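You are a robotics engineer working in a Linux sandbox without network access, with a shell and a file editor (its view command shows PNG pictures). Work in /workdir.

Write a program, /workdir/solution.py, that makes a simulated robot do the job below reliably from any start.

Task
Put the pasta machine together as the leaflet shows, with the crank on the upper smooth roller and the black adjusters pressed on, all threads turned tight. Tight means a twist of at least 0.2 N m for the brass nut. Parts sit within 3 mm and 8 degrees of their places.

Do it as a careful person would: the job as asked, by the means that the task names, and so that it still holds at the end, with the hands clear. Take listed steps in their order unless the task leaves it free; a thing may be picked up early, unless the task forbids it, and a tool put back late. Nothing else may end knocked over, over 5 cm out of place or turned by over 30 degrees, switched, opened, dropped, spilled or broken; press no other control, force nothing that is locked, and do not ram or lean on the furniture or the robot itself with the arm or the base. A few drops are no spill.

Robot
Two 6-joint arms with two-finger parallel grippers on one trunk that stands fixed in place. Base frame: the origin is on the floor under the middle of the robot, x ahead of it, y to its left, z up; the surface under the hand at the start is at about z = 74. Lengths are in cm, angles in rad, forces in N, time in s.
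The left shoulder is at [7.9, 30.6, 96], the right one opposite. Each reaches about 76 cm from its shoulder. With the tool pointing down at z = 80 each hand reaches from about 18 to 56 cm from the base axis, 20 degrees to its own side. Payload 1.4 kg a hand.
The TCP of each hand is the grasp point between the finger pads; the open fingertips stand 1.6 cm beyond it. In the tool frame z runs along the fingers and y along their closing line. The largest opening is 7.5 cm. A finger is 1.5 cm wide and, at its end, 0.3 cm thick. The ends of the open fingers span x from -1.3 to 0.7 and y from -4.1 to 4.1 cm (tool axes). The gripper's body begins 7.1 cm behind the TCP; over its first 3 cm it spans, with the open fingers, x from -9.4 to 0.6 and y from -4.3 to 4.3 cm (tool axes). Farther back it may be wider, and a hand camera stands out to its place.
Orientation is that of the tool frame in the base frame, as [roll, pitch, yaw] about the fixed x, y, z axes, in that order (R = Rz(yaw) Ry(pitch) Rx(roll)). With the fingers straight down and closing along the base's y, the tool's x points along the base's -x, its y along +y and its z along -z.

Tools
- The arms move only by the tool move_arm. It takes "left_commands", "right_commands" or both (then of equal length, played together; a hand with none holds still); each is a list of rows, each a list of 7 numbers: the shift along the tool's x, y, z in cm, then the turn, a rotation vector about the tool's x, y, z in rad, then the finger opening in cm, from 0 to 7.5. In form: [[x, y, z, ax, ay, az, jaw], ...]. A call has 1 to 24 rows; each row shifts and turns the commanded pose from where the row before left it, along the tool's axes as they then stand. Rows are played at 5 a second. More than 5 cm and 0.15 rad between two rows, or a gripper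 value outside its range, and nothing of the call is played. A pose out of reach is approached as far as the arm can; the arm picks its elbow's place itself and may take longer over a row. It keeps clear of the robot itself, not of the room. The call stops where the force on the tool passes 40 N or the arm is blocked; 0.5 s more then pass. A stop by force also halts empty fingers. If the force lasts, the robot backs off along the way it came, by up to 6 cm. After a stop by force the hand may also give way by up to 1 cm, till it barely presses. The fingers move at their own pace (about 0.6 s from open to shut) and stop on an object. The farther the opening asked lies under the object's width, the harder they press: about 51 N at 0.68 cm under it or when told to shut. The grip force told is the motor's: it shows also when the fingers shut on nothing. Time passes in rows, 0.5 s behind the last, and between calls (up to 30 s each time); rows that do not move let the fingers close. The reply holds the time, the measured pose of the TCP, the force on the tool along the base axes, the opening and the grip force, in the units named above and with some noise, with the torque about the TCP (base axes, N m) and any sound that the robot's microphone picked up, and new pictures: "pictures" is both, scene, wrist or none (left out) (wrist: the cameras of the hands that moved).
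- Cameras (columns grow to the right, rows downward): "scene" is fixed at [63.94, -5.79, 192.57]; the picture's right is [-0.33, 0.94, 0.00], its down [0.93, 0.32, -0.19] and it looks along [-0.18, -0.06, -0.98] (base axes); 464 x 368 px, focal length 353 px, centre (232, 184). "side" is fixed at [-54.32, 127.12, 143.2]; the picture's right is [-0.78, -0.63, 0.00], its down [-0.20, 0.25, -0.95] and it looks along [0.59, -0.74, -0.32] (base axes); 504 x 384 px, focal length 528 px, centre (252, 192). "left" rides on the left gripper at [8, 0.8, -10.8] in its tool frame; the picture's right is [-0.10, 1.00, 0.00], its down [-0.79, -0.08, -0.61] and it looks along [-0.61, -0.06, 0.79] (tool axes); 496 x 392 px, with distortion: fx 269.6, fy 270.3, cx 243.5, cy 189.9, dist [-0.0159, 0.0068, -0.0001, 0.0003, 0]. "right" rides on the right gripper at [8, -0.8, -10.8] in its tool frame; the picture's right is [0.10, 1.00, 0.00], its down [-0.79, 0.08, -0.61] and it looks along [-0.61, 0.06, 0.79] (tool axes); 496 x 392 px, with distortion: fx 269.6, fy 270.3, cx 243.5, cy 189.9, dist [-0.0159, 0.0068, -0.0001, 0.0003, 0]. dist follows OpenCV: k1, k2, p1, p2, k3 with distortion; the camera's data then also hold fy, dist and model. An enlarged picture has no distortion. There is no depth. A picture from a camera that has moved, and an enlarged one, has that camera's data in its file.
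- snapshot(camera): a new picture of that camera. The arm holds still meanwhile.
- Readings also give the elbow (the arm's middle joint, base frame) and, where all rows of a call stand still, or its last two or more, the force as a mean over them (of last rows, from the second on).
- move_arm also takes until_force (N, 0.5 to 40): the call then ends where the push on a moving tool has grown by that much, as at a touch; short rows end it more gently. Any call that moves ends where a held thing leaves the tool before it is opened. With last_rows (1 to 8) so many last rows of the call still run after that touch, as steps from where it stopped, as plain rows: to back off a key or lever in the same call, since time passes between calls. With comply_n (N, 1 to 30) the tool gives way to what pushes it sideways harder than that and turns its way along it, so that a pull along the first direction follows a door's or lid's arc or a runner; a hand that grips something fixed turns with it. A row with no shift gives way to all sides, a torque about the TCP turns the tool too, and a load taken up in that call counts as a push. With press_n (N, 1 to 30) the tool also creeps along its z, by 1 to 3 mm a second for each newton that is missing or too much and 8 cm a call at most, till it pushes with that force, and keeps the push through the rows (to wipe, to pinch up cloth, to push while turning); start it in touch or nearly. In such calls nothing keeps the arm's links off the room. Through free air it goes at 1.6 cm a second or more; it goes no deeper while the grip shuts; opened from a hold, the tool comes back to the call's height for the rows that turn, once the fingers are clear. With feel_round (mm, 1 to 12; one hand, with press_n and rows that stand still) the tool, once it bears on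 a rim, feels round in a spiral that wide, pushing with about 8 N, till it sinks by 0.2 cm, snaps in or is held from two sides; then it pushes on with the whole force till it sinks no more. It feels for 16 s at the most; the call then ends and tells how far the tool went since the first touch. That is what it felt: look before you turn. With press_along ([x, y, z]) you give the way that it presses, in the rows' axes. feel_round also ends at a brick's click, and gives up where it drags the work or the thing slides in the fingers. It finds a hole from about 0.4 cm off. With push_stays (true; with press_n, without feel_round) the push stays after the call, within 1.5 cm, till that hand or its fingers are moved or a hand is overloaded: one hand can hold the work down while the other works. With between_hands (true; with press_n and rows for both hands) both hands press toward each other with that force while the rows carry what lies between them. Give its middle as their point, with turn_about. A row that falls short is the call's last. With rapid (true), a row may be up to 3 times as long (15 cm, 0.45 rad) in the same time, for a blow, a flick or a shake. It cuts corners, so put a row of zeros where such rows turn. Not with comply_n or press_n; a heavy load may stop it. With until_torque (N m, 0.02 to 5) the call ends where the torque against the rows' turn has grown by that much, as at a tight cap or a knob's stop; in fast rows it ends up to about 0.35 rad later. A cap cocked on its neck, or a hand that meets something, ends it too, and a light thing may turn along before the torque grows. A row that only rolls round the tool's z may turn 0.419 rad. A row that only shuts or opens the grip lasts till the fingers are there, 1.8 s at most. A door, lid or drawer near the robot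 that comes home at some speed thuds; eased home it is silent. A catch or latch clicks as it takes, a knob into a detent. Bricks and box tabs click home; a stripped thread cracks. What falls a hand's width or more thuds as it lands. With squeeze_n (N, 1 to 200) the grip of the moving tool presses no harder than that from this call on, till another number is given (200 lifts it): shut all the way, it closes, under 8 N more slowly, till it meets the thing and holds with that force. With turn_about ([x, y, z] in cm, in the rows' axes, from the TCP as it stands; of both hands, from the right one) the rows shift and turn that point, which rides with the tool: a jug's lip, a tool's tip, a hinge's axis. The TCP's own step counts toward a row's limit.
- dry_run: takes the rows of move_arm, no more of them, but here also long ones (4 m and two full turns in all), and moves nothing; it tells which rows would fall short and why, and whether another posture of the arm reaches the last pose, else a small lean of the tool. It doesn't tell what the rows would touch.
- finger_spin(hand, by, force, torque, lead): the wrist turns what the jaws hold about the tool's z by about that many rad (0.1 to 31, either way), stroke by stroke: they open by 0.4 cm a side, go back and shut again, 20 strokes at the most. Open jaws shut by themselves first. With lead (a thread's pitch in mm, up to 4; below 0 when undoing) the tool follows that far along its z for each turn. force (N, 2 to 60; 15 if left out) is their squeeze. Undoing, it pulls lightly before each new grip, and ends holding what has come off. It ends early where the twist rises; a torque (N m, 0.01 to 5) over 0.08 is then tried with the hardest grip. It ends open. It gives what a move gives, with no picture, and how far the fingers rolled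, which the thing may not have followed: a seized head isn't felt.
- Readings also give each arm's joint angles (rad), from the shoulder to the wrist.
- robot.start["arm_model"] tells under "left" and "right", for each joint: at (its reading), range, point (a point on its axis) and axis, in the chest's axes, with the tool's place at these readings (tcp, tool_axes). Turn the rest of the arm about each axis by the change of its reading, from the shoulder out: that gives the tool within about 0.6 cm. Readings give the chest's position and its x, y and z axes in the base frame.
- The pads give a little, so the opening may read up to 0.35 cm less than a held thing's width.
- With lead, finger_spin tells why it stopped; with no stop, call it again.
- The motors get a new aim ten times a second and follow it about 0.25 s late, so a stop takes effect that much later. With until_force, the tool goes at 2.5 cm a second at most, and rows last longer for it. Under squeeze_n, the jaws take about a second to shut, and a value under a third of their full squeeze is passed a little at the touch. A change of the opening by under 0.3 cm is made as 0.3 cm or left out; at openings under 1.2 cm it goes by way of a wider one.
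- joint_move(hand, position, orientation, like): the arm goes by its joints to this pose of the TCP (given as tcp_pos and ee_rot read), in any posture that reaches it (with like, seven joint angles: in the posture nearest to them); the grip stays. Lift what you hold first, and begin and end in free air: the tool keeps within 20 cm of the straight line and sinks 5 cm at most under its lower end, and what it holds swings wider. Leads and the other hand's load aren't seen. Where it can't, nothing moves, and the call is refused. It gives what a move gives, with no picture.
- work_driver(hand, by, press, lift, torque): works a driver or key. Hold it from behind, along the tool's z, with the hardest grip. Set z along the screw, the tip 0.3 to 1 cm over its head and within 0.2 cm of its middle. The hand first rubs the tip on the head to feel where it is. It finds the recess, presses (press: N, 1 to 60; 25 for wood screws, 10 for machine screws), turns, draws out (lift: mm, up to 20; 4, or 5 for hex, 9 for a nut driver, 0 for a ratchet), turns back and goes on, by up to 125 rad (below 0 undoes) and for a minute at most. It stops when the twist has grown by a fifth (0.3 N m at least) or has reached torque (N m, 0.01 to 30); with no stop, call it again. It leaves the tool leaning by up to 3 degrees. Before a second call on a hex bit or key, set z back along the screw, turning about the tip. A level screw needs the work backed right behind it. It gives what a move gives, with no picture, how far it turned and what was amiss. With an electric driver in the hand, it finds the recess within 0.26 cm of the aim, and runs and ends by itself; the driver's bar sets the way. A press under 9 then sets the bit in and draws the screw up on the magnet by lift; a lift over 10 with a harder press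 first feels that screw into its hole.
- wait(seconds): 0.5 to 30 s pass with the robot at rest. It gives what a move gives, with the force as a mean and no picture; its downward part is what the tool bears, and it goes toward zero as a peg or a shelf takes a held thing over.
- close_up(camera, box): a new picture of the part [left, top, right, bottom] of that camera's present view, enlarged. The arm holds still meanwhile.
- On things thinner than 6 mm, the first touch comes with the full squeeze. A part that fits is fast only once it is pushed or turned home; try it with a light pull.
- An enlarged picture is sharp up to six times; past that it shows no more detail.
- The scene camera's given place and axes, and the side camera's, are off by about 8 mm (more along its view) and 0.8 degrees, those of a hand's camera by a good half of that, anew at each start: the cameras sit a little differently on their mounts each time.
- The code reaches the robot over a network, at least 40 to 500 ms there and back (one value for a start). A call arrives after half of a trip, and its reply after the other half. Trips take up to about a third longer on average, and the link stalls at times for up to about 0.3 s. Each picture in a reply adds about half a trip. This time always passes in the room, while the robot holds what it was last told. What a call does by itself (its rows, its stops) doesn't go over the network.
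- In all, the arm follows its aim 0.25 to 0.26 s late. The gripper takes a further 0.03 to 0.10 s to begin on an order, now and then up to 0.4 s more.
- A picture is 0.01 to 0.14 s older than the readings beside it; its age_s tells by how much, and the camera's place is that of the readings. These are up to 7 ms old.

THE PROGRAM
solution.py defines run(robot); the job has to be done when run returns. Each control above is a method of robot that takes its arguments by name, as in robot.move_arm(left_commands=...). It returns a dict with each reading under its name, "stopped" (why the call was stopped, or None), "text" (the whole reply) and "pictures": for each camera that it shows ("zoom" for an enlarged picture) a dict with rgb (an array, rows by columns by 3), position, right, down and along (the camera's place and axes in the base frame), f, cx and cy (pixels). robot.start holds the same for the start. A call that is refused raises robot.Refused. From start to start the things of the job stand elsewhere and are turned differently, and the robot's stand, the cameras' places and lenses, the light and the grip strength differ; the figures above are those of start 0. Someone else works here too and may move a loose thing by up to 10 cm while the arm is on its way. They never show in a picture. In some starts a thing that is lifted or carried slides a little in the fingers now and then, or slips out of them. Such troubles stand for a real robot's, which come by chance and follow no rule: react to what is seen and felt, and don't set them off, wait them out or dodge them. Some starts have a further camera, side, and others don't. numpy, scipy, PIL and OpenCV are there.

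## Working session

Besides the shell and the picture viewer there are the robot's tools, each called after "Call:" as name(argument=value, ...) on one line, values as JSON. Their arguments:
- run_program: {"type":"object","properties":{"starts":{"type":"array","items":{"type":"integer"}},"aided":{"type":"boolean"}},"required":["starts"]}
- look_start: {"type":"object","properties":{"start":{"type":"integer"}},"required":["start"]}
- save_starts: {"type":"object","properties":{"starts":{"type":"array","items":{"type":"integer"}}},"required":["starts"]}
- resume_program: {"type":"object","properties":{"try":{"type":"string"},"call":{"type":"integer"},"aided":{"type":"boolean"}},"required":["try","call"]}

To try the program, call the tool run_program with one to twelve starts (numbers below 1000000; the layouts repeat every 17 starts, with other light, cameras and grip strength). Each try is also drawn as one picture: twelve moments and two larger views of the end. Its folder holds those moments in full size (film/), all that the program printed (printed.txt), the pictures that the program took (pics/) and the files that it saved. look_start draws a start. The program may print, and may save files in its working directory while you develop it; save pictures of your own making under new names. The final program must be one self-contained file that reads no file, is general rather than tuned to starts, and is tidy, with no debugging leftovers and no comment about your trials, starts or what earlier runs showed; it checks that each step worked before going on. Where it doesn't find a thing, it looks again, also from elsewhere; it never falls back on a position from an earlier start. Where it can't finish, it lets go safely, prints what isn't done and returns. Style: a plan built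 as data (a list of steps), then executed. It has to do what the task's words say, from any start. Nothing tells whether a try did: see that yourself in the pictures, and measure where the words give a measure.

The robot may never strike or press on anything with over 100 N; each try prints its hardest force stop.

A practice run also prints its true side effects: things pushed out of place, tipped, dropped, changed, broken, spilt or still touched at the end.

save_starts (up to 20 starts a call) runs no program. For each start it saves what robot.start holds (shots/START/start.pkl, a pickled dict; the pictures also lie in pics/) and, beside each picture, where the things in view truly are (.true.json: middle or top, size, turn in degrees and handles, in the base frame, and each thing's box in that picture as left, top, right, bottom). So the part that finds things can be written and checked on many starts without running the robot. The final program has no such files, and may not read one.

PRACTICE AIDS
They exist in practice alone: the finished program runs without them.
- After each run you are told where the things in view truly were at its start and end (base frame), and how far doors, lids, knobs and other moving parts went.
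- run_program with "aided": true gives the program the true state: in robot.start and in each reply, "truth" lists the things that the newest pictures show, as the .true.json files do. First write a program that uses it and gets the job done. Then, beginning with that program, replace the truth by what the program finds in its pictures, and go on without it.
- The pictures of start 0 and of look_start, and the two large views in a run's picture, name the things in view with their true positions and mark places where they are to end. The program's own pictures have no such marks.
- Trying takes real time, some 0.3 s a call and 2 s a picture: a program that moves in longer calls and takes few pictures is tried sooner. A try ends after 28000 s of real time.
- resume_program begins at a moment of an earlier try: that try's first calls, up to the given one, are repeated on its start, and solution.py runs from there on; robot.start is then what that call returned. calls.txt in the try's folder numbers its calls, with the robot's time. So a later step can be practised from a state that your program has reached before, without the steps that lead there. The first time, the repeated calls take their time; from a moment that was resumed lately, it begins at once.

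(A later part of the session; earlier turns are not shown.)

View /tmp/m.jpg

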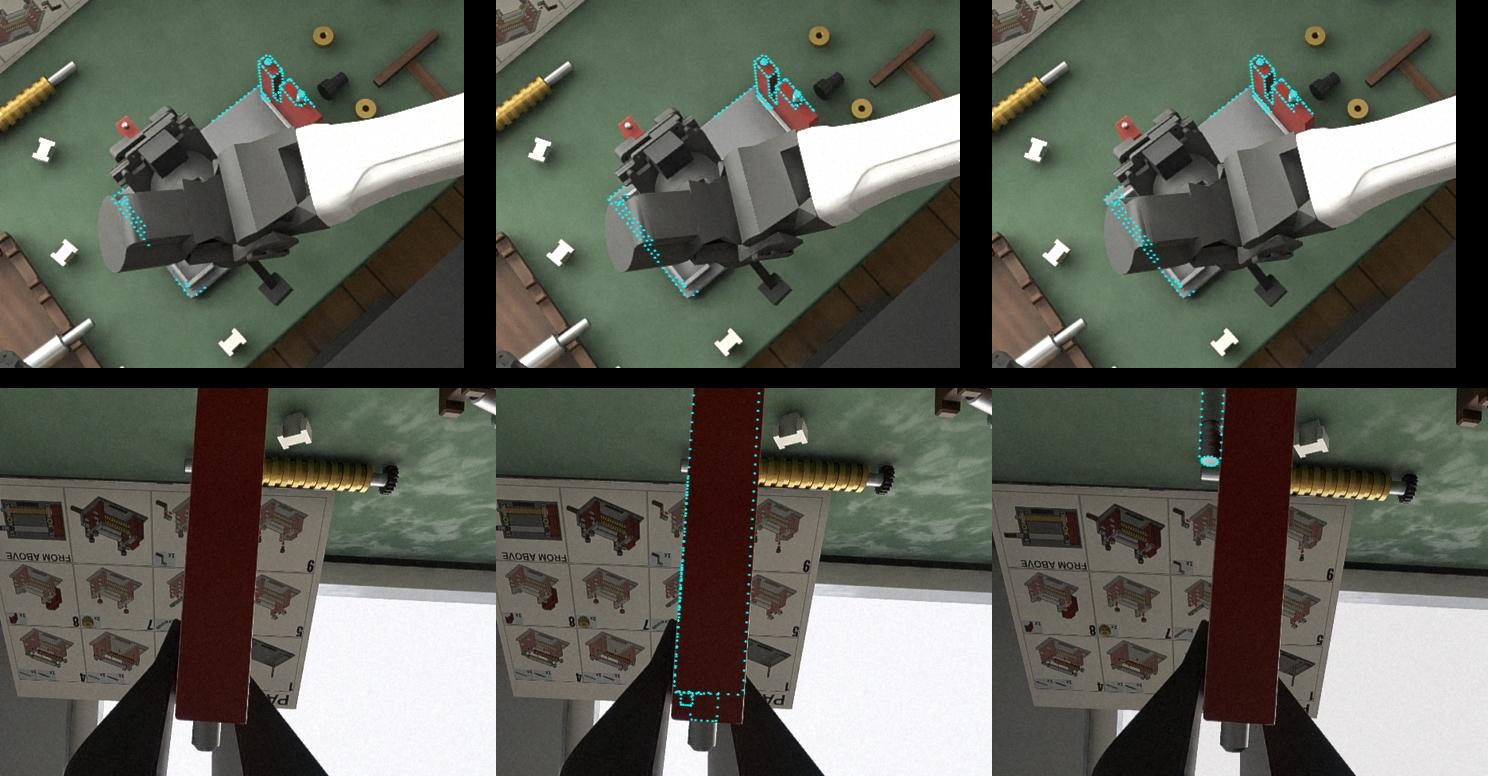

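```bash
cd /workdir; cat src/g_kinds.py; cat dev/t_final.py; cd dev; python3 t_final.py frame 048 047 046 045 044 043 041 2>&1 | tail -90
```

```text
# ---------------------------------------------------------------- kinds of things: how they rest and how they are gripped

class Rest:
    """One way of lying on the table, and how far a thing may depart from it when it lies on a rack.

    fee is the price of putting a thing down like this."""

    def __init__(self, shape, R=np.eye(4), turns=2 * math.pi, lift=0.0, slack=0.08, tilt=(0.4, 0.4), fee=0.0):
        self.down = shift(z=-apply(R, shape.corners)[:, 2].min()) @ R
        self.T, self.turns, self.slack, self.tilt, self.fee = moved(self.down, (0, 0, lift)), turns, slack, tilt, fee

    def spread(self, T, sideways, yaw=10.0):
        return spread((sideways, sideways, self.slack), (*self.tilt, yaw), T @ inv(self.T))


class Grip:
    """A tool pose in a part's frame, for fingers that open by slack. A poor grip serves only to bring the part to a handier place."""

    def __init__(self, T, width, slack, cost, poor, settled):
        self.T, self.width, self.slack, self.cost, self.poor, self.settled = T, width, slack, cost, poor, settled

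    def room(self, solids):
        """How close the open hand comes to the part itself."""
        balls = hand_balls(self.width + self.slack)
        balls = np.vstack([balls - (0, 0, back, 0) for back in (0, 0.7, 1.5, 3)])
        return (solids.distance(apply(self.T, balls[:, :3])) - balls[:, 3]).min()


def grips(point, closing, width, pitches, backs, approach=-EZ, cost=0.0, poor=False, skews=(0,), banks=(0,), depth=0.0, slack=1.3):
    """Grips that close on a point: skewed about the approach, banked toward one finger, tipped about the closing line
    and held back along the fingers. depth is the part's size across the closing line, which widens a skewed grip."""
    found = []
    for across, pitch, back, askew, bank in itertools.product((closing, -closing), pitches, backs, skews, banks):
        square = pose(point, np.array([np.cross(across, approach), across, approach]).T)
        reach = turn(EY, -pitch * DEG) @ shift(z=-back)
        price = cost + 3 * poor + 2 * (back - backs[0]) + abs(askew) / 10 + abs(bank) / 10
        span = width * math.cos(askew * DEG) + depth * math.sin(abs(askew) * DEG)
        found.append(Grip(square @ turn(EZ, askew * DEG) @ turn(EX, bank * DEG) @ reach, width,
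                          (0.8 if poor else slack) + span - width, price, poor, square @ reach))
    return found


class Kind:
    def __init__(self, name, shape, girth, rests, grips=(), axis=EZ, order=1, weight=0.2, sure=0.65):
        self.name, self.shape, self.girth, self.weight, self.sure = name, shape, girth, weight, sure
        solids = Solids([(shape, np.eye(4))])
        self.grips = [grip for grip in grips if grip.room(solids) > -0.1]
        self.rests = [Rest(shape, **rest) for rest in rests]
        self.twins = np.array([turn(axis, k * 2 * math.pi / order) for k in range(order)])

    def rest_of(self, T):
        return max(self.rests, key=lambda rest: (rest.T @ self.twins)[:, 2, :3].dot(T[2, :3]).max())

    def twin_nearest(self, T, reference):
        """Of the poses in which the thing looks the same, the one most like the reference."""
        poses = T @ self.twins
        return poses[np.einsum("nij,ij->n", poses[:, :3, :3], reference[:3, :3]).argmax()]


HALF, QUARTER, ROUND = math.pi, math.pi / 2, 72
SKEWS = (-32, -22, -11, 0, 11, 22, 32)
TIPS = (-56, -50, -42, -33, -22, -11, 0, 11, 22, 33, 42, 50, 56)
RIGHTING = [sign * a for a in (38, 45, 52, 70, 90, 110, 128, 135, 142, 160, 180) for sign in (1, -1)]
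UPSIDE_DOWN = turn(EY, HALF)

ROD = 8.3
BASE = Kind("base", base_shape(), 3.0, [{}], [g for x in (-ROD, ROD) for a in range(0, 180, 15)
                                             for g in grips((x, 0, 5.8), rot(EZ * a * DEG) @ EX, 2.0, (42, 50), (0.3,))])
FRAME = Kind("side frame", frame_shape(), 1.0,
             [dict(turns=HALF, lift=0.7, slack=0.3, tilt=(0.7, 1.5), fee=20.0), dict(R=turn(EY, QUARTER), tilt=(3, 3), slack=0.3, fee=12.0)],
             grips((0, 0, 7.8), EX, 1.4, TIPS, (0.0, 0.8), slack=3.6) + grips((0, 0, 7.8), EX, 1.4, TIPS, (0.0, 0.8), cost=3)
             + grips((0, 0, 6.5), EY, 5.7, RIGHTING[:10], (1.1, 1.45), poor=True)
             + [g for side in (1, -1) for z in (5.8, 8.3) for g in grips((0, 0, z), EY, 5.7, TIPS[::2], (1.3,), side * EX, z - 5, True)]
             + [g for side in (1, -1) for y in (5.37, -5.37)
                for g in grips((0, y, 7.5), EY, 2.45, TIPS[::2], (1.4,), side * EX, 4, True, (-18, 0, 18), depth=0.4)]
             + [g for point, approach in (((0, 5, 2.5), -EY), ((0, -5, 2.5), EY), ((0, 5, 6.5), -EY), ((0, -5, 6.5), EY), ((0, 0, 1.7), EZ))
                for g in grips(point, EX, 1.4, TIPS[::2], (0.4,), approach, 2, True)], order=2, weight=3.9)
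RIBBED, SMOOTH = (Kind(name + " roller", roller_shape(name == "ribbed"), 1.0, [dict(lift=0.8, slack=0.7, tilt=(0.1, 2))],
                       grips((0, 0, 0), EY, 2.6, TIPS[2:-2], (0.4, 0.8))
                       + [g for x in (-6, -3, 0, 3, 6) for g in grips((x, 0, 0), EY, 2.6, (-42, -20, 0, 20, 42), (0.7, 1.3), cost=abs(x) / 2, poor=True)],
                       EX, ROUND, weight, sure=0.55) for name, weight in (("ribbed", 3.0), ("smooth", 4.2)))
SPINDLE = Shape().rod(0, (0, 0), -7.5, 7.5, 1.3).rod(0, (0, 0), -11.2, 11.2, 0.66).finish()
GEAR = np.array([(x, math.cos(a * DEG), math.sin(a * DEG)) for x in (-9.95, -9.65, -9.35) for a in range(0, 360, 15)])
BLOCK = Kind("slide block", block_shape(), 0.6,
             [dict(turns=HALF), dict(R=turn(EX, QUARTER), tilt=(6, 0.4), fee=8.0), dict(R=turn(EY, QUARTER), tilt=(0.4, 6), fee=12.0),
              dict(R=UPSIDE_DOWN, turns=HALF, fee=12.0)],
             grips((0, 0, 1.6), EX, 2.4, TIPS, (0.8, 1.15))
             + [g for closing, width, depth in ((EX, 2.4, 1.9), (EY, 1.9, 2.4))
                for g in grips((0, 0, 1.6), closing, width, (0, 22, 42, 50, 54), (1.0, 1.4), poor=True, skews=SKEWS, depth=depth)
                + grips((0, 0, 1.75), closing, width, (50, 54), (1.0, 1.4), poor=True, skews=SKEWS[1:-1], banks=(-31, -20, 20, 31), depth=depth)
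                + grips((0, 0, 1.25), closing, width, RIGHTING, (1.0, 1.45), poor=True)], order=2, weight=0.05)
BAR = Kind("top bar", bar_shape(), 0.6,
           [dict(lift=0.6, slack=0.7, tilt=(8, 3)), dict(R=turn(EY, QUARTER), fee=12.0), dict(R=turn(EY, -QUARTER), fee=12.0),
            dict(R=UPSIDE_DOWN @ turn(EX, 5.7 * DEG), tilt=(1, 3), fee=12.0), dict(R=turn(EX, QUARTER), fee=30.0)],
           grips((0, 0, 0.7), EX, 1.6, TIPS, (0.9, 1.2)) + grips((0, -2, 0.7), EX, 1.6, TIPS, (0.9, 1.2), cost=1)
           + grips((0, 1.6, 0.7), EX, 1.6, TIPS, (0.9, 1.2), cost=1)
           + [g for y in (-5.8, 5.8) for g in grips((0, y, 0.8), EX, 1.6, (-56, -45, 45, 56), (1.3,), cost=2, poor=True, skews=(-20, 0, 20), depth=1.5)]
           + [g for a in range(-45, 46, 15) for g in grips((0, 3.5, 1.8), rot(EZ * a * DEG) @ EY, 0.6, TIPS, (1.2,), cost=abs(a) / 20, poor=True)]
           + grips((0, 3.5, 1.7), EY, 0.6, RIGHTING[:6], (1.4,), poor=True) + grips((0, 2, 0.6), EX, 1.6, RIGHTING, (1.0, 1.4), poor=True)
           + [g for side in (1, -1) for g in grips((0, 0, 0.6), EZ, 1.2, TIPS[2:-2], (1.1,), approach=side * EX, poor=True)],
           weight=1.0)
PIN = with_pin(Shape(0.05)).finish()
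FLIPS = np.array([shift(z=0.6) @ R @ shift(z=-0.6) for R in (np.eye(4), turn(EZ, HALF), turn(EY, HALF), turn(EX, HALF))])
NUT = Kind("brass nut", nut_shape(), 0.7, [dict(turns=0), dict(R=turn(EY, QUARTER), fee=8.0), dict(R=UPSIDE_DOWN, turns=0, fee=12.0)],
           grips((0, 0, 1.35), EX, 2.44, TIPS, (0.8, 1.15)) + grips((0, 0, 1.2), EX, 2.44, RIGHTING, (1.0, 1.45), poor=True)
           + grips((0, 0, 1.6), EX, 2.44, (56,), (1.1, 1.45), poor=True, banks=(-31, -20, 0, 20, 31))
           + grips((0, 0, 0.95), EZ, 1.9, (0,), (0.7, 1.2), EX, poor=True, skews=(-15, 0, 15), depth=2.0), order=ROUND)
GUARD = Kind("gear guard", guard_shape(), 1.2, [{}] + [dict(R=turn(axis, side * QUARTER), fee=12.0) for axis in (EY, EX) for side in (1, -1)],
             grips((-0.85, 0, 10.0), EY, 5.0, TIPS, (0.9, 1.2)) + grips((-0.85, 0, 10.0), EX, 0.94, TIPS, (0.9, 1.2), cost=9)
             + grips((-0.85, 0, 9.9), EY, 5.0, RIGHTING[:10], (1.45,), cost=2, poor=True)
             + grips((-0.85, 0, 10.0), EX, 0.94, TIPS, (0.9,), poor=True, skews=(-15, 0, 15), depth=1.5)
             + grips((-0.85, 0, 10.0), EX, 0.94, RIGHTING[6:10], (0.9,), cost=3, poor=True), weight=1.0)
ADJUSTER = Kind("adjuster", adjuster_shape(), 0.6, [dict(R=turn(EY, QUARTER), tilt=(0.4, 6)), dict(turns=0), dict(R=UPSIDE_DOWN, turns=0, fee=12.0)],
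                grips((0, 0, 2.7), EX, 2.3, (0, *range(-135, -29, 15), *range(30, 136, 15)), (0.3, 0.8, 1.1))
                + grips((0, 0, 2.5), EX, 2.3, RIGHTING[12:], (1.0, 1.4), poor=True)
                + grips((0, 0, 1.7), EZ, 3.4, (0,), (0.7, 1.2), EX, poor=True, skews=(-15, 0, 15), depth=2.0), order=ROUND, weight=0.1)
CRANK = Kind("crank", crank_shape(), 0.7, [dict(R=turn(EX, side * QUARTER)) for side in (1, -1)],
             [g for side in (1, -1) for g in grips((5.6, 0, -5.5), EZ, 2.0, TIPS[2:-2], (0.8, 1.0), -side * EY)
              + grips((5.6, 0, -5.5), EZ, 2.0, TIPS, (1.2,), -side * EY, poor=True, skews=(-20, 0, 20), depth=2.0)
              + grips((2.95, 0, -2.8), EX, 0.5, TIPS, (1.1,), -side * EY, poor=True, skews=(-20, 0, 20), depth=2.0)], weight=0.8, sure=0.6)
ROLLER_RACK = Kind("roller rack", roller_rack_shape(), 2.5, [dict(turns=HALF)])
FRAME_RACK = Kind("frame rack", frame_rack_shape(), 1.0, [dict(turns=HALF)])
BAR_RACK = Kind("bar rack", bar_rack_shape(), 0.5, [dict(turns=HALF)])
KIT = {GUARD: 1, FRAME: 2, RIBBED: 2, SMOOTH: 2, BAR: 2, CRANK: 1, BLOCK: 4, NUT: 2, ADJUSTER: 2, ROLLER_RACK: 1, FRAME_RACK: 1, BAR_RACK: 1}
import sys,glob,re
kind=sys.argv[1]
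for run in sorted(sum((glob.glob('../runs/'+a+'*') for a in sys.argv[2:]),[])):
    goal=''; last=None; n=0; first=None
    for l in open(run+'/log.txt'):
        w=l.split()
        if len(w)<4 or not re.match(r'c\d',w[0]): continue
        if w[3]=='STEP': goal=' '.join(w[4:]); n=0; first=None
        if kind in goal.split(' at ')[0] and goal.startswith('fit'):
            if w[3]=='pick': hand=w[4]
            if w[3]=='move':
                last=l.split('->')[1].strip(); n+=w[4].startswith('[')
            if w[3]=='measure' and last: print(run[-11:],hand[0],n,last,'|',' '.join(w[5:])[-42:]); last=None
041_start52 l 3 [ 0.12  0.06 -0.17] [-0.13 -0.15  0.07] [-0.4, 1.0, 12.2] | en 236 [-0.01 0. -0.11] [ 0.03 -0.24 0.14]
041_start52 r 47 [-4.24  1.3   0.03] [2.15 3.53 0.65] [-2.2, -0.7, 5.1] |  240 [-0.02 0.01 1.15] [-1.12 -0.72 -0.96]
041_start53 l 4 [-0.05  0.29 -0.28] [ 0.37  0.01 -0.01] [-1.0, 1.1, 9.1] | en 233 [-0. 0.01 -0.1 ] [-0.46 0.06 -0.21]
041_start53 r 2 [-0.05  0.21 -0.24] [ 0.48  0.28 -0.17] [-1.1, -0.9, 7.8] | seen 251 [-0. 0. -0.14] [-0.26 -0.22 0.16]
041_start54 l 6 [-0.04  0.22  0.26] [ 0.71  0.62 -0.4 ] [-1.2, -2.4, 14.3] |  seen 248 [-0. 0. 0.49] [-0.29 0.25 -0.66]
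041_start55 l 2 [ 0.04 -0.04 -0.05] [ 0.24 -0.19 -0.18] [-2.5, 1.5, 15.4] | en 277 [-0.01 0. -0.16] [-0.18 0.16 -0.24]
041_start55 r 3 [-0.22  0.14 -0.1 ] [0.27 0.29 0.01] [-2.7, -0.7, 9.9] | 51 [-0.01 -0.01 -0.04] [ 0.46 -0.27 -0.06]
041_start56 l 2 [ 0.04  0.22 -0.09] [ 0.68 -0.12 -0.12] [-2.7, 0.0, 11.8] |  seen 286 [-0. 0. -0.13] [-0.1 0.21 -0.21]
041_start56 r 2 [-0.05  0.5  -0.16] [ 0.97 -0.   -0.01] [-4.6, -1.9, 11.6] | een 251 [-0. 0.01 -0.09] [-0.7 -0.21 0.07]
043_start58 l 5 [ 0.24  0.22 -0.17] [ 0.48 -0.35 -0.06] [-1.3, 1.6, 9.8] | n 289 [ 0.01 0.01 -0.13] [-0.41 0.21 0.17]
043_start58 r 2 [ 0.    0.26 -0.24] [0.56 0.08 0.16] [-2.3, -1.1, 9.7] | n 254 [-0.01 0. -0.09] [-0.33 -0.19 -0.01]
043_start59 l 3 [ 0.08  0.14 -0.2 ] [ 0.57 -0.25 -0.19] [-1.3, -0.3, 11.4] | en 259 [-0.01 0. -0.13] [ 0.01 0.12 -0.38]
043_start60 l 4 [-0.01  0.21 -0.23] [0.23 0.06 0.14] [-1.4, -0.2, 10.7] | n 286 [-0.01 0. -0.07] [ 0.03 -0.15 -0.25]
043_start60 r 3 [-0.05  0.35 -0.26] [ 0.67  0.33 -0.1 ] [-3.3, -1.3, 7.7] | en 249 [-0.01 -0. -0.16] [-0.15 0.24 0.11]
043_start61 l 5 [ 0.06  0.31 -0.14] [ 0.61 -0.29  0.12] [-0.3, 1.4, 11.4] | en 292 [ 0.02 0. -0.1 ] [-0.18 0.26 -0.19]
043_start61 r 3 [-0.21  0.36 -0.09] [0.76 0.42 0.  ] [-4.7, -2.5, 5.4] | een 251 [-0. 0. -0.05] [-0.42 -0.79 -0.09]
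043_start62 r 3 [-0.01 -0.19 -0.21] [-0.15 -0.1  -0.12] [-2.3, 0.1, 10.3] | n 255 [-0. -0.01 -0.14] [ 0.22 -0.31 0.02]
044_start64 r 2 [ 0.05  0.34 -0.17] [ 0.68  0.09 -0.17] [-5.6, -0.6, 10.9] |  seen 232 [ 0. 0. -0.15] [-0.04 -0.3 0.09]
044_start64 r 4 [-0.04  0.4  -0.14] [ 0.64 -0.04  0.11] [-2.6, -0.7, 5.8] |  seen 88 [ 0.01 0. -0.13] [0.14 0.14 0.94]
044_start65 r 2 [-0.12  0.33 -0.09] [ 0.44 -0.08 -0.01] [-3.6, -1.4, 8.3] | en 197 [ 0.01 0. -0.1 ] [-0.18 -0.42 0.17]
044_start65 r 3 [-0.11  0.58  0.24] [ 0.96  0.08 -0.23] [-6.9, -5.6, 5.7] | en 163 [-0.03 -0. 0.24] [-0.2 -1.14 -0.1 ]
044_start66 r 2 [-0.07  0.26 -0.16] [0.57 0.11 0.07] [-4.3, -0.1, 11.5] | een 238 [ 0. 0. -0.04] [-0.39 -0.01 -0.21]
044_start66 r 3 [-0.14  0.28  0.26] [ 0.93  0.14 -0.11] [-4.3, -1.7, 10.2] | en 165 [-0.01 -0. 0.05] [-0.31 -0.7 -0.31]
044_start67 r 11 [ 0.02  0.1  -0.33] [ 0.61 -0.48  1.35] [-8.1, -6.3, 8.3] | 1 seen 134 [ 0.01 0. -0.25] [0. 0.27 1.05]
044_start68 r 2 [ 0.    0.16 -0.25] [ 0.32  0.09 -0.29] [-2.1, -1.2, 10.8] |  seen 254 [ 0. 0. -0.13] [-0.19 -0.3 0.42]
044_start68 r 2 [-0.13  0.14 -0.04] [ 0.48  0.31 -0.14] [-1.5, -0.3, 9.9] | en 253 [ 0.03 0. -0.01] [-0.15 0.53 -0.09]
044_start69 r 2 [-0.12  0.32 -0.22] [ 0.78  0.36 -0.01] [-7.7, -3.7, 6.9] | en 241 [-0.01 0. -0.07] [-0.24 -0.33 0.41]
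044_start69 r 2 [-0.1   0.46  0.01] [ 0.97  0.16 -0.31] [-4.6, -1.8, 5.9] | en 150 [-0.02 0. 0.05] [-0.21 -0.53 -0.74]
045_start70 r 2 [-0.07  0.3  -0.32] [ 0.49  0.43 -0.29] [-0.9, 0.0, 6.7] | en 242 [-0.01 0. -0.13] [ 0.01 -0.63 0.01]
045_start70 l 6 [ 0.04  0.36 -0.22] [ 0.68 -0.36  0.09] [-0.5, 0.3, 6.3] | 299 [-0.01 0.01 -0.14] [-0.17 -0.01 -0.16]
045_start73 l 7 [0.21 0.38 0.  ] [ 0.61 -0.23  0.02] [-3.9, 1.9, 8.9] | een 159 [ 0.01 0. -0.02] [-0.13 0.15 0.59]
045_start73 l 2 [ 0.04  0.33 -0.21] [ 0.55 -0.34  0.15] [-0.8, 1.0, 8.2] |  284 [-0.02 0.01 -0.12] [-0.18 -0.12 0.02]
046_start76 r 3 [-0.04  0.21 -0.23] [ 0.36  0.18 -0.01] [-1.5, -1.9, 10.0] | en 252 [-0.01 0. -0.14] [-0.36 -0.15 0.1 ]
046_start77 r 2 [-0.03  0.43 -0.07] [ 1.01  0.15 -0.2 ] [-6.1, -3.3, 6.5] | en 196 [ 0.01 0. -0.11] [-0.31 -0.41 0.37]
046_start77 r 21 [-0.24  0.7   0.3 ] [ 1.14  0.38 -0.34] [-6.6, -4.2, 10.3] | n 82 [-0.01 -0. -0.01] [ 0.08 -0.77 -0.91]
046_start78 r 2 [-0.14  0.11 -0.18] [0.19 0.29 0.09] [-1.7, -0.4, 8.4] | een 185 [-0.01 0. -0.03] [-0.38 -1. -0.13]
046_start78 r 8 [-0.24  0.43  0.27] [ 2.03 -0.31 -0.11] [-4.3, 0.9, 10.3] | .80 seen 94 [0. 0. 0.02] [ 0.07 -0.3 0.07]
046_start79 r 6 [-0.06 -0.31 -0.02] [-0.65 -0.72 -0.67] [-6.2, -7.0, 6.9] | en 165 [-0.01 -0. 0.03] [ 0.01 -0.66 0.4 ]
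046_start79 r 2 [-0.01 -0.17 -0.29] [-0.39 -0.11  0.21] [-7.0, -5.1, 6.6] | n 245 [-0.02 -0. -0.18] [ 0.01 -0.91 0.92]
046_start81 r 2 [-0.22  0.37 -0.24] [0.89 0.13 0.45] [-8.1, -3.4, 8.3] | en 183 [-0.01 0. -0.15] [ 0.1 -0.39 -0.48]
046_start81 r 32 [-0.06 -0.16  0.24] [ 0.87 -0.81  1.77] [-3.5, -6.8, 5.7] | 6 seen 86 [0.03 0. 0.06] [-0.12 1.11 2.5 ]
046_start82 r 2 [-0.16  0.21 -0.06] [0.49 0.22 0.14] [-2.9, -0.2, 12.1] |  seen 258 [ 0. 0. -0.1] [-0.03 -0.56 0.2 ]
046_start82 r 4 [-0.49  0.27  0.2 ] [0.81 0.08 0.32] [-7.0, -7.5, 7.5] | n 152 [-0.03 -0. 0.03] [ 0.05 -2.05 -0.66]
047_start80 r 36 [ 0.01  0.1  -0.06] [0.19 0.72 0.68] [1.6, -0.1, 11.9] | 157 [-0.03 -0.01 -0.14] [ 0.13 -0.14 0.23]
047_start80 r 2 [-0.03 -0.02 -0.26] [-0.28 -0.13  0.07] [-3.5, -1.0, 6.7] | n 249 [-0. -0.01 -0.18] [ 0.38 0.26 -0.33]
047_start83 r 2 [-0.04  0.11 -0.2 ] [ 0.19 -0.01  0.1 ] [-2.6, -1.4, 10.3] | en 198 [ 0.01 0. -0.08] [ 0.02 -0.33 0.55]
047_start83 r 2 [-0.16  0.21  0.07] [0.47 0.48 0.03] [-3.2, -1.5, 9.0] | 76 seen 92 [ 0. -0. 0.02] [0.05 0.23 0.4 ]
047_start84 r 2 [-0.21  0.64 -0.12] [ 1.11  0.33 -0.41] [-10.1, -6.8, 11.6] | n 164 [-0.02 -0. -0.12] [ 0.25 -0.01 0.2 ]
047_start84 r 3 [-0.19  0.3  -0.05] [ 0.87  0.22 -0.22] [-5.2, -2.3, 5.8] | een 166 [-0.01 0. 0.01] [-0.25 0.26 -0.41]
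047_start85 r 3 [-0.14  0.24 -0.24] [ 0.52  0.14 -0.11] [-3.0, -0.9, 10.5] | seen 192 [ 0.01 0. -0.16] [ 0. -0.25 0.24]
047_start86 r 2 [ 0.07  0.29 -0.24] [ 0.31 -0.19 -0.03] [-1.7, -0.8, 9.1] | een 261 [ 0. 0. -0.05] [-0.49 -0.07 -0.03]
047_start86 r 4 [-0.06  0.44  0.1 ] [ 0.87 -0.01 -0.2 ] [-0.9, -1.3, 8.1] | n 162 [-0.01 -0. 0.35] [-0.38 -0.01 -0.33]
047_start86 r 4 [0.03 0.23 0.17] [ 1.18 -0.09 -0.05] [-3.8, -1.6, 7.7] | een 164 [-0.01 0. 0.1 ] [-0.24 -0.32 1.16]
047_start87 r 2 [-0.09  0.35 -0.23] [0.72 0.45 0.01] [-2.6, 0.2, 9.4] | en 253 [-0.02 0. -0.1 ] [-0.25 -0.54 0.13]
047_start87 r 4 [-0.02  0.32  0.18] [ 1.15 -0.47 -0.03] [-6.3, -4.4, 4.7] | een 127 [ 0.01 0. -0.08] [-0.31 0.38 0.08]
048_start88 r 2 [-0.02  0.43 -0.21] [ 0.72  0.21 -0.18] [-2.9, -0.4, 9.7] |  seen 259 [-0. 0. -0.12] [-0.4 -0.46 0.14]
048_start88 r 17 [-0.28  0.13  0.23] [ 0.56 -0.09  0.75] [-5.1, -7.4, 7.6] | een 170 [-0.01 0. 0.11] [-0.32 0.12 -0.93]
048_start89 r 2 [-0.07  0.24 -0.17] [ 0.41 -0.04  0.03] [-2.7, -1.0, 10.0] | n 252 [-0.01 -0. -0.09] [-0.26 -0.25 0.11]
048_start89 r 12 [-0.09 -0.58  0.12] [ 0.55 -0.29  0.34] [-4.1, -1.7, 10.8] | n 216 [-0.02 -0. 0.02] [-0.39 -0.77 -0.07]
048_start90 r 2 [-0.03  0.28 -0.19] [ 0.84  0.15 -0.03] [-3.7, -1.5, 10.1] | een 255 [-0. 0. -0.12] [-0.17 -0.08 -0.01]
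048_start90 r 2 [-0.16  0.28 -0.06] [0.53 0.33 0.17] [-2.4, -1.9, 9.0] | een 252 [ 0.01 0. -0.05] [-0.29 0.59 -0. ]
048_start91 r 2 [ 0.03 -0.01 -0.18] [ 0.07  0.06 -0.14] [-3.9, 0.4, 12.6] | en 253 [-0.01 0. -0.1 ] [ 0.18 -0.28 0.09]
048_start91 r 2 [-0.21  0.18 -0.11] [0.49 0.01 0.78] [-5.4, -5.5, 5.0] | een 159 [-0.02 0. -0.06] [-0.26 -0.4 0.99]
048_start92 r 2 [ 0.15 -0.07 -0.15] [-0.03 -0.13  0.14] [-2.8, -1.8, 12.9] | een 250 [ 0.01 0. -0.11] [-0.36 0.49 0.2 ]
048_start92 r 5 [-0.09  0.32 -0.1 ] [0.46 0.3  0.83] [-4.2, -5.3, 4.9] | een 231 [0.02 0.01 0.02] [-0.14 0.61 0.06]
048_start93 r 2 [ 0.02  0.09 -0.18] [0.19 0.06 0.04] [-3.0, 0.6, 10.6] | en 256 [-0.01 0. -0.09] [-0.22 -0.03 0.3 ]
048_start93 r 8 [-0.3   0.31  0.23] [0.47 0.02 0.56] [-2.4, -5.8, 4.2] | seen 156 [-0. 0. 0.03] [-0.05 -0.15 -0.61]
```

```bash
cd /workdir; cat src/l_plan.py; sed -n 1,60p src/d_parts.py
```

```text
# ---------------------------------------------------------------- choosing hands, grips and places to regrip

STAND_OFF, RELEASE = 4.5, 0.6


class Station:
    """A place of a part, the way by which it comes or leaves, and what each hand's grips cost there.

    With a holder, the only grip is the one that this arm has on the part."""

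    def __init__(self, world, thing, T, way=(0, 0, 2.5), final=False, watched=False, most_lean=math.pi, holder=None, fee=0.0):
        kind = thing.kind
        self.world, self.thing, self.way, self.final, self.watched, self.fee = world, thing, np.array(way, float), final, watched, fee
        self.grips = [Grip(inv(holder.grasp), holder.width, holder.gripped.slack, 0.0, holder.gripped.poor, None)] if holder else kind.grips
        self.poses = T @ kind.twins[::max(1, len(kind.twins) // 36)]
        self.tools = self.poses[:, None] @ np.array([g.T for g in self.grips])
        flat = self.tools.reshape(-1, 4, 4)
        lean = np.arccos(np.clip(-flat[:, :3, 2] @ unit(way), -1, 1))
        self.openings = np.array([g.width + (RELEASE if final else g.slack) for g in self.grips])
        openings = np.tile(self.openings, len(self.poses))
        self.costs = np.full((2, len(flat)), np.inf)
        for h, arm in enumerate(world.arms.values()):
            chosen, margin = np.flatnonzero((flat[:, 2, 2] < 0.1) & (lean < most_lean) & (holder in (None, arm))), np.inf
            chosen = chosen[arm.lowest(flat[chosen], openings[chosen]) > world.level + 0.05]
            if watched:
                chosen = chosen[world.shows_machine(arm, flat[chosen] + pose(way) - np.eye(4))]
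            for stage in (np.eye(4), shift(z=-STAND_OFF), None):
                tools = flat[chosen] + pose(way) - np.eye(4) if stage is None else flat[chosen] @ stage
                q, here, _ = arm.kin.solve(tools)
                margin = np.minimum(margin, here)
                good = margin > 0.02
                chosen, margin, q = chosen[good], margin[good], q[good]
            stretch = np.maximum(0, 1.15 - q[:, 2]) ** 2 * (40 if final else 10)
            grazing = np.maximum(0, 0.42 - flat[chosen, 2, :3] @ unit(arm.mount[:3, 3])) ** 2 * 20 * kind.shape.radius * watched
            self.costs[h, chosen] = 0.35 / (margin + 0.02) + 0.6 * (q[:, 4] - QUARTER) ** 2 + 0.6 * lean[chosen] ** 2 + stretch + grazing
            for tool in [tool for hand, tool in world.letdowns if hand is arm]:
                unlike = np.linalg.norm(flat[:, :3, 3] - tool[:3, 3], axis=1) / 2 + np.linalg.norm(flat[:, :3, :3] - tool[:3, :3], axis=(1, 2))
                self.costs[h] += 8 * np.exp(-unlike ** 2)
        self.costs = self.costs.reshape(2, *self.tools.shape[:2]) + [np.inf if final and g.poor else 0 for g in self.grips]
        self.checked = np.zeros(self.costs.shape, bool)

    @property
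    def best(self):
        """The cost of each hand and grip, with the part in its handiest turn."""
        return self.costs.min(1).ravel()

    def check(self, solids, entries):
        """Adds the price of tight room, or rules out what would touch something, for (hand, twin, grip) entries."""
        for h, opening in {(h, self.openings[g]) for h, _, g in entries}:
            t, g = np.array([(t, g) for hand, t, g in entries if hand == h and self.openings[g] == opening]).T
            tools, arm = self.tools[t, g], self.world.arms[HANDS[h]]
            room = clearance(self.world, arm, tools, opening, solids)
            free = np.flatnonzero(room > 0.03)
            for share in (0.25, 0.6, 1.0) * bool(len(free)):
                backed, lifted = tools[free] @ shift(z=-share * STAND_OFF), tools[free] + pose(share * self.way) - np.eye(4)
                room[free] = np.minimum.reduce([room[free], clearance(self.world, arm, backed, opening, solids),
                                                clearance(self.world, arm, lifted, opening - RELEASE, solids)])
            self.costs[h, t, g] += np.where(room > 0.03, 0.6 / (np.maximum(room, 0) + 0.1), np.inf)
            self.checked[h, t, g] = True

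    def confirm(self, solids, column):
        """Checks one hand and grip; tells whether its cost stands."""
        h, g = divmod(column, len(self.grips))
        t = self.costs[h, :, g].argmin()
        if self.checked[h, t, g]:
            above = lambda T: moved(T, self.way)
            if self.watched and not self.world.sees_machine(self.world.arms[HANDS[h]], above(self.tools[t, g]), self.thing.shape,
                                                            above(self.poses[t]), self.grips[g].width):
                self.costs[h, t, g] = np.inf
            return bool(np.isfinite(self.costs[h, t, g]))
        open_ones = np.argwhere(np.isfinite(self.costs) & ~self.checked)
        order = np.argsort(self.costs[tuple(open_ones.T)] - 100 * ((open_ones[:, 0] == h) & (open_ones[:, 2] == g)))
        self.check(solids, open_ones[order[:40]].tolist())
        return False

    def is_open(self, solids):
        """Whether any grip works here."""
        while np.isfinite(self.best.min()):
            if self.confirm(solids, self.best.argmin()):
                return True
        return False

    def choice(self, column):
        """The arm, the part's pose and the grip."""
        h, g = divmod(column, len(self.grips))
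        return self.world.arms[HANDS[h]], self.poses[self.costs[h, :, g].argmin()], self.grips[g]


class Floor(Chart):
    """For each point of the table, how far it is from all that stands there and from the table's edge."""

    def __init__(self, world, placed, reserved=()):
        free = np.zeros(self.SIZE, np.uint8)
        self.paint(free, world.outline, 1)
        for points in [apply(T, hull) for shape, T in placed for hull in shape.hulls] + list(reserved):
            self.paint(free, points, 0)
        self.free = ndimage.distance_transform_edt(free) * self.CELL

    def room(self, points):
        return self.read(self.free, points)


def free_spots(world, thing, spared=(), **options):
    """Stations on free patches of the table, in each way of resting and in many headings."""
    floor = Floor(world, world.placed([thing]), spared)
    grid = np.array([(x, y, 0) for x in np.arange(23, 60, 1.5) for y in np.arange(-48, 48.1, 1.5)])
    areas = np.digitize(grid[:, 1], (-25, -10, 0, 10, 25)) + 6 * (grid[:, 0] > 42)
    reach = np.min([np.linalg.norm(grid[:, :2] - arm.kin.root[:2], axis=1) for arm in world.arms.values()], 0)
    brink = 0.12 * np.maximum(0, 9 + 0.6 * thing.shape.radius - world.inland(grid)) ** 2
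    spots = []
    usual = [rest for k, rest in enumerate(thing.kind.rests) if not (k and rest.fee)]
    for rest in usual if thing.kind.rest_of(thing.T) in usual else thing.kind.rests:
        for yaw in np.arange(max(1, round(rest.turns / DEG / 30))) * 30 * DEG:
            T = turn(EZ, yaw) @ rest.down
            T = moved(T, (*-apply(T, thing.shape.centre)[:2], world.level))
            room = floor.room(grid[:, None] + apply(T, thing.shape.outline)).min(1)
            fees = np.where(room > 1.6, 4 / np.minimum(room + 1e-3, 6) + 0.03 * np.abs(reach - 38) + brink, np.inf)
            for area in range(12):
                k = np.where(areas == area, fees, np.inf).argmin()
                if areas[k] == area and np.isfinite(fees[k]):
                    spots.append(Station(world, thing, moved(T, grid[k]), fee=fees[k] + rest.fee, **options))
    return spots


def cheapest_chain(start, spots, goals, solids, hop=5.0):
    """Hops (from, column, to) that take a part from the start to a goal, by way of spots on the table if need be."""
    prices = np.tile([g.cost for g in start.grips], 2)
    stations = spots + goals
    table = np.array([s.best for s in stations])
    fees = np.array([s.fee for s in stations]) + hop
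    for _ in range(400):
        leave, trail, best = (start.best + prices)[None], [], (np.inf, None)
        for _ in range(4 if spots else 1):
            origin, cheapest = leave.argmin(0), leave.min(0)
            arrive = table + cheapest + fees[:, None]
            trail.append((origin, arrive.argmin(1)))
            total = arrive.min(1)
            k = len(spots) + total[len(spots):].argmin()
            if total[k] < best[0]:
                best = (total[k], k, len(trail))
            leave = total[:len(spots), None] + table[:len(spots)] + prices
        if best[1] is None:
            return None
        chain, k = [], best[1]
        for depth in reversed(range(best[2])):
            column = trail[depth][1][k]
            before = trail[depth][0][column]
            chain.insert(0, (stations[before] if depth else start, column, stations[k]))
            k = before
        sure = [s.confirm(solids, column) for a, column, b in chain for s in (a, b)]
        if all(sure):
            return chain
        for _, _, s in chain:
            table[stations.index(s)] = s.best
    return None


def plan_move(world, thing, goals, spared=()):
    """The hops for a loose thing; goals of None stands for any free spot."""
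    solids = world.obstacles([thing])
    start = Station(world, thing, thing.T)
    if not start.is_open(solids):
        return None
    if goals is None:
        return cheapest_chain(start, [], free_spots(world, thing, world.reserved() + list(spared)), solids)
    return cheapest_chain(start, [], goals, solids) or cheapest_chain(start, free_spots(world, thing), goals, solids)


def handiest(stations, solids):
    """The part's pose at the cheapest open one of these stations, or None."""
    while stations:
        station = min(stations, key=lambda s: s.best.min() + s.fee)
        if not np.isfinite(station.best.min()):
            break
        if station.confirm(solids, station.best.argmin()):
            return station.choice(station.best.argmin())[1]
    return None


def blocker_of(world, thing):
    """A part that keeps the hands from this one, or None."""
    near = sorted((t for t in world.loose() if t is not thing and t.kind.grips and t.shifts < 3), key=lambda t: np.linalg.norm(t.centre - thing.centre))
    is_open = lambda t, gone: Station(world, t, t.T).is_open(world.obstacles([t, *gone]))
    for count in (1, 2, 3):
        for group in itertools.combinations(near[:5], count):
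            if is_open(thing, group):
                return next((t for t in group if is_open(t, ())), None)
    return None
# ---------------------------------------------------------------- the parts of the kit

def base_shape(plate=1.2, ease=0.08, rod=8.3, rod_r=0.39, rod_top=13.2, gauge=1.03, ridge=1.82, half=0.24, length=6.0,
               outer=-13.2, end_y=6.16, end_a=-13.46, end_b=-9.76, label_x=4.5, label_a=-7.14, label_b=-5.34):
    """Origin on the table midway between the rods; x toward the crank, y toward the smooth rollers."""
    s = Shape(0.3).box((-14 + ease, 10.4 - ease), (-7.5 + ease, 7.5 - ease), (ease, plate - ease), sides=False, soft=True)
    s.prism(2, [(-label_x, label_a), (label_x, label_a), (label_x, label_b), (-label_x, label_b)], plate, plate, (False, True), False)
    rails = [((outer - half, outer + half), (-length, length))]
    for side in (-1, 1):
        s.rod(2, (side * rod, 0), plate, rod_top, rod_r, (False, False)).hole(2, (side * rod, 0), rod_top, rod_r - 0.08)
        rails.append(((end_a, end_b), (side * end_y - half, side * end_y + half)))
        rails += [((side * rod + off - half, side * rod + off + half), (-length, length)) for off in (-gauge, gauge)]
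    for x, y in rails:
        s.box(x, y, (plate, ridge), caps=(False, True), sides=False)
    return s.tint(STEEL, (-11.5, -6, -2, 2, 6), (-4, 0, 6.5), plate).finish()


def frame_shape(thick=0.7, wide=6.6, tall=9.6, slot=3.5, gapw=0.65, floor=3.7, pin=5.7, pin_r=0.3, pin_top=10.2, bore=0.44):
    """Origin at the middle of the lower edge; x across the plate."""
    outline = [(-wide, 0), (wide, 0), (wide, tall)]
    for y in (slot, -slot):
        outline += [(y + gapw, tall), (y + gapw, floor), (y - gapw, floor), (y - gapw, tall)]
    s = Shape(0.2).prism(0, outline + [(-wide, tall)], -thick, thick).hole(2, (0, 0), tall, bore)
    s.block((-thick, thick), (-wide, wide), (0, floor)).block((-thick, thick), (gapw - slot, slot - gapw), (0, tall))
    for side in (-1, 1):
        s.block((-thick, thick), (side * (slot + gapw), side * wide), (0, tall))
        s.rod(2, (0, side * pin), tall, pin_top, pin_r, (False, True))
    return s.tint(RED, 0, (-5, -1.8, 1.8, 5), (3, 6, 9)).finish()


def roller_shape(ribbed, body=7.5, radius=1.25, bevel=0.2, axle=0.58, tip=11.2, gear_a=-10.08, gear_b=-9.25, gear_r=1.3):
    """Origin at the middle of the drum; x toward the plain end."""
    s = Shape(0.2).rod(0, (0, 0), -body, body, radius, bevel=bevel)
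    s.rod(0, (0, 0), body, tip, axle, (False, True)).rod(0, (0, 0), gear_b, -body, axle, (False, False))
    s.rod(0, (0, 0), gear_a, gear_b, gear_r, (False, False), False).hole(0, (0, 0), gear_a, axle - 0.04, -1)
    for level, sign in ((gear_a + 0.08, -1), (gear_b, 1)):
        s.circle(0, (0, 0), level, gear_r - 0.1, (0, sign), (1, 0.5 * sign), soft=True)
    s.tint(BRASS if ribbed else STEEL, (-6, -3.6, -1.2, 1.2, 3.6, 6), (-0.4, 0.4)).tint(STEEL, (-8.3, 8.5, 10))
    return s.tint(BLACK, -9.7, (-0.7, 0, 0.7), (-0.5, 0.5)).finish()


def block_shape(long=1.2, inner=0.73, waist=0.6, wide=0.94, tall=1.91, under=1.0, foot=0.71):
    """Origin under the middle; x across the frame that it straddles."""
    half = [(long, -wide), (long, wide), (inner, wide), (inner, waist)]
    half += [(-x, y) for x, y in half[:1:-1]]
    outline = half + [(-x, -y) for x, y in half]
    s = Shape(0.08).prism(2, outline, under, tall, (False, True), False)
    s.box((-foot, foot), (-waist, waist), (0, under), caps=(True, False)).block((-long, long), (-waist, waist), (under, tall))
    for side in (-1, 1):
        x = sorted((side * inner, side * long))
        s.box(x, (-wide, wide), (under, tall), caps=(False, False))
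        s.line((side * long, -wide, under), (side * long, wide, under), side * EX, -EZ)
    return s.tint(WHITE, (-0.8, 0, 0.8), (-0.3, 0.3), tall).finish()


def with_pin(s):
    """Adds the top bar's pin for the adjuster."""
    return s.rod(2, (0, 3.5), 1.18, 2.17, 0.33, (False, True))
```

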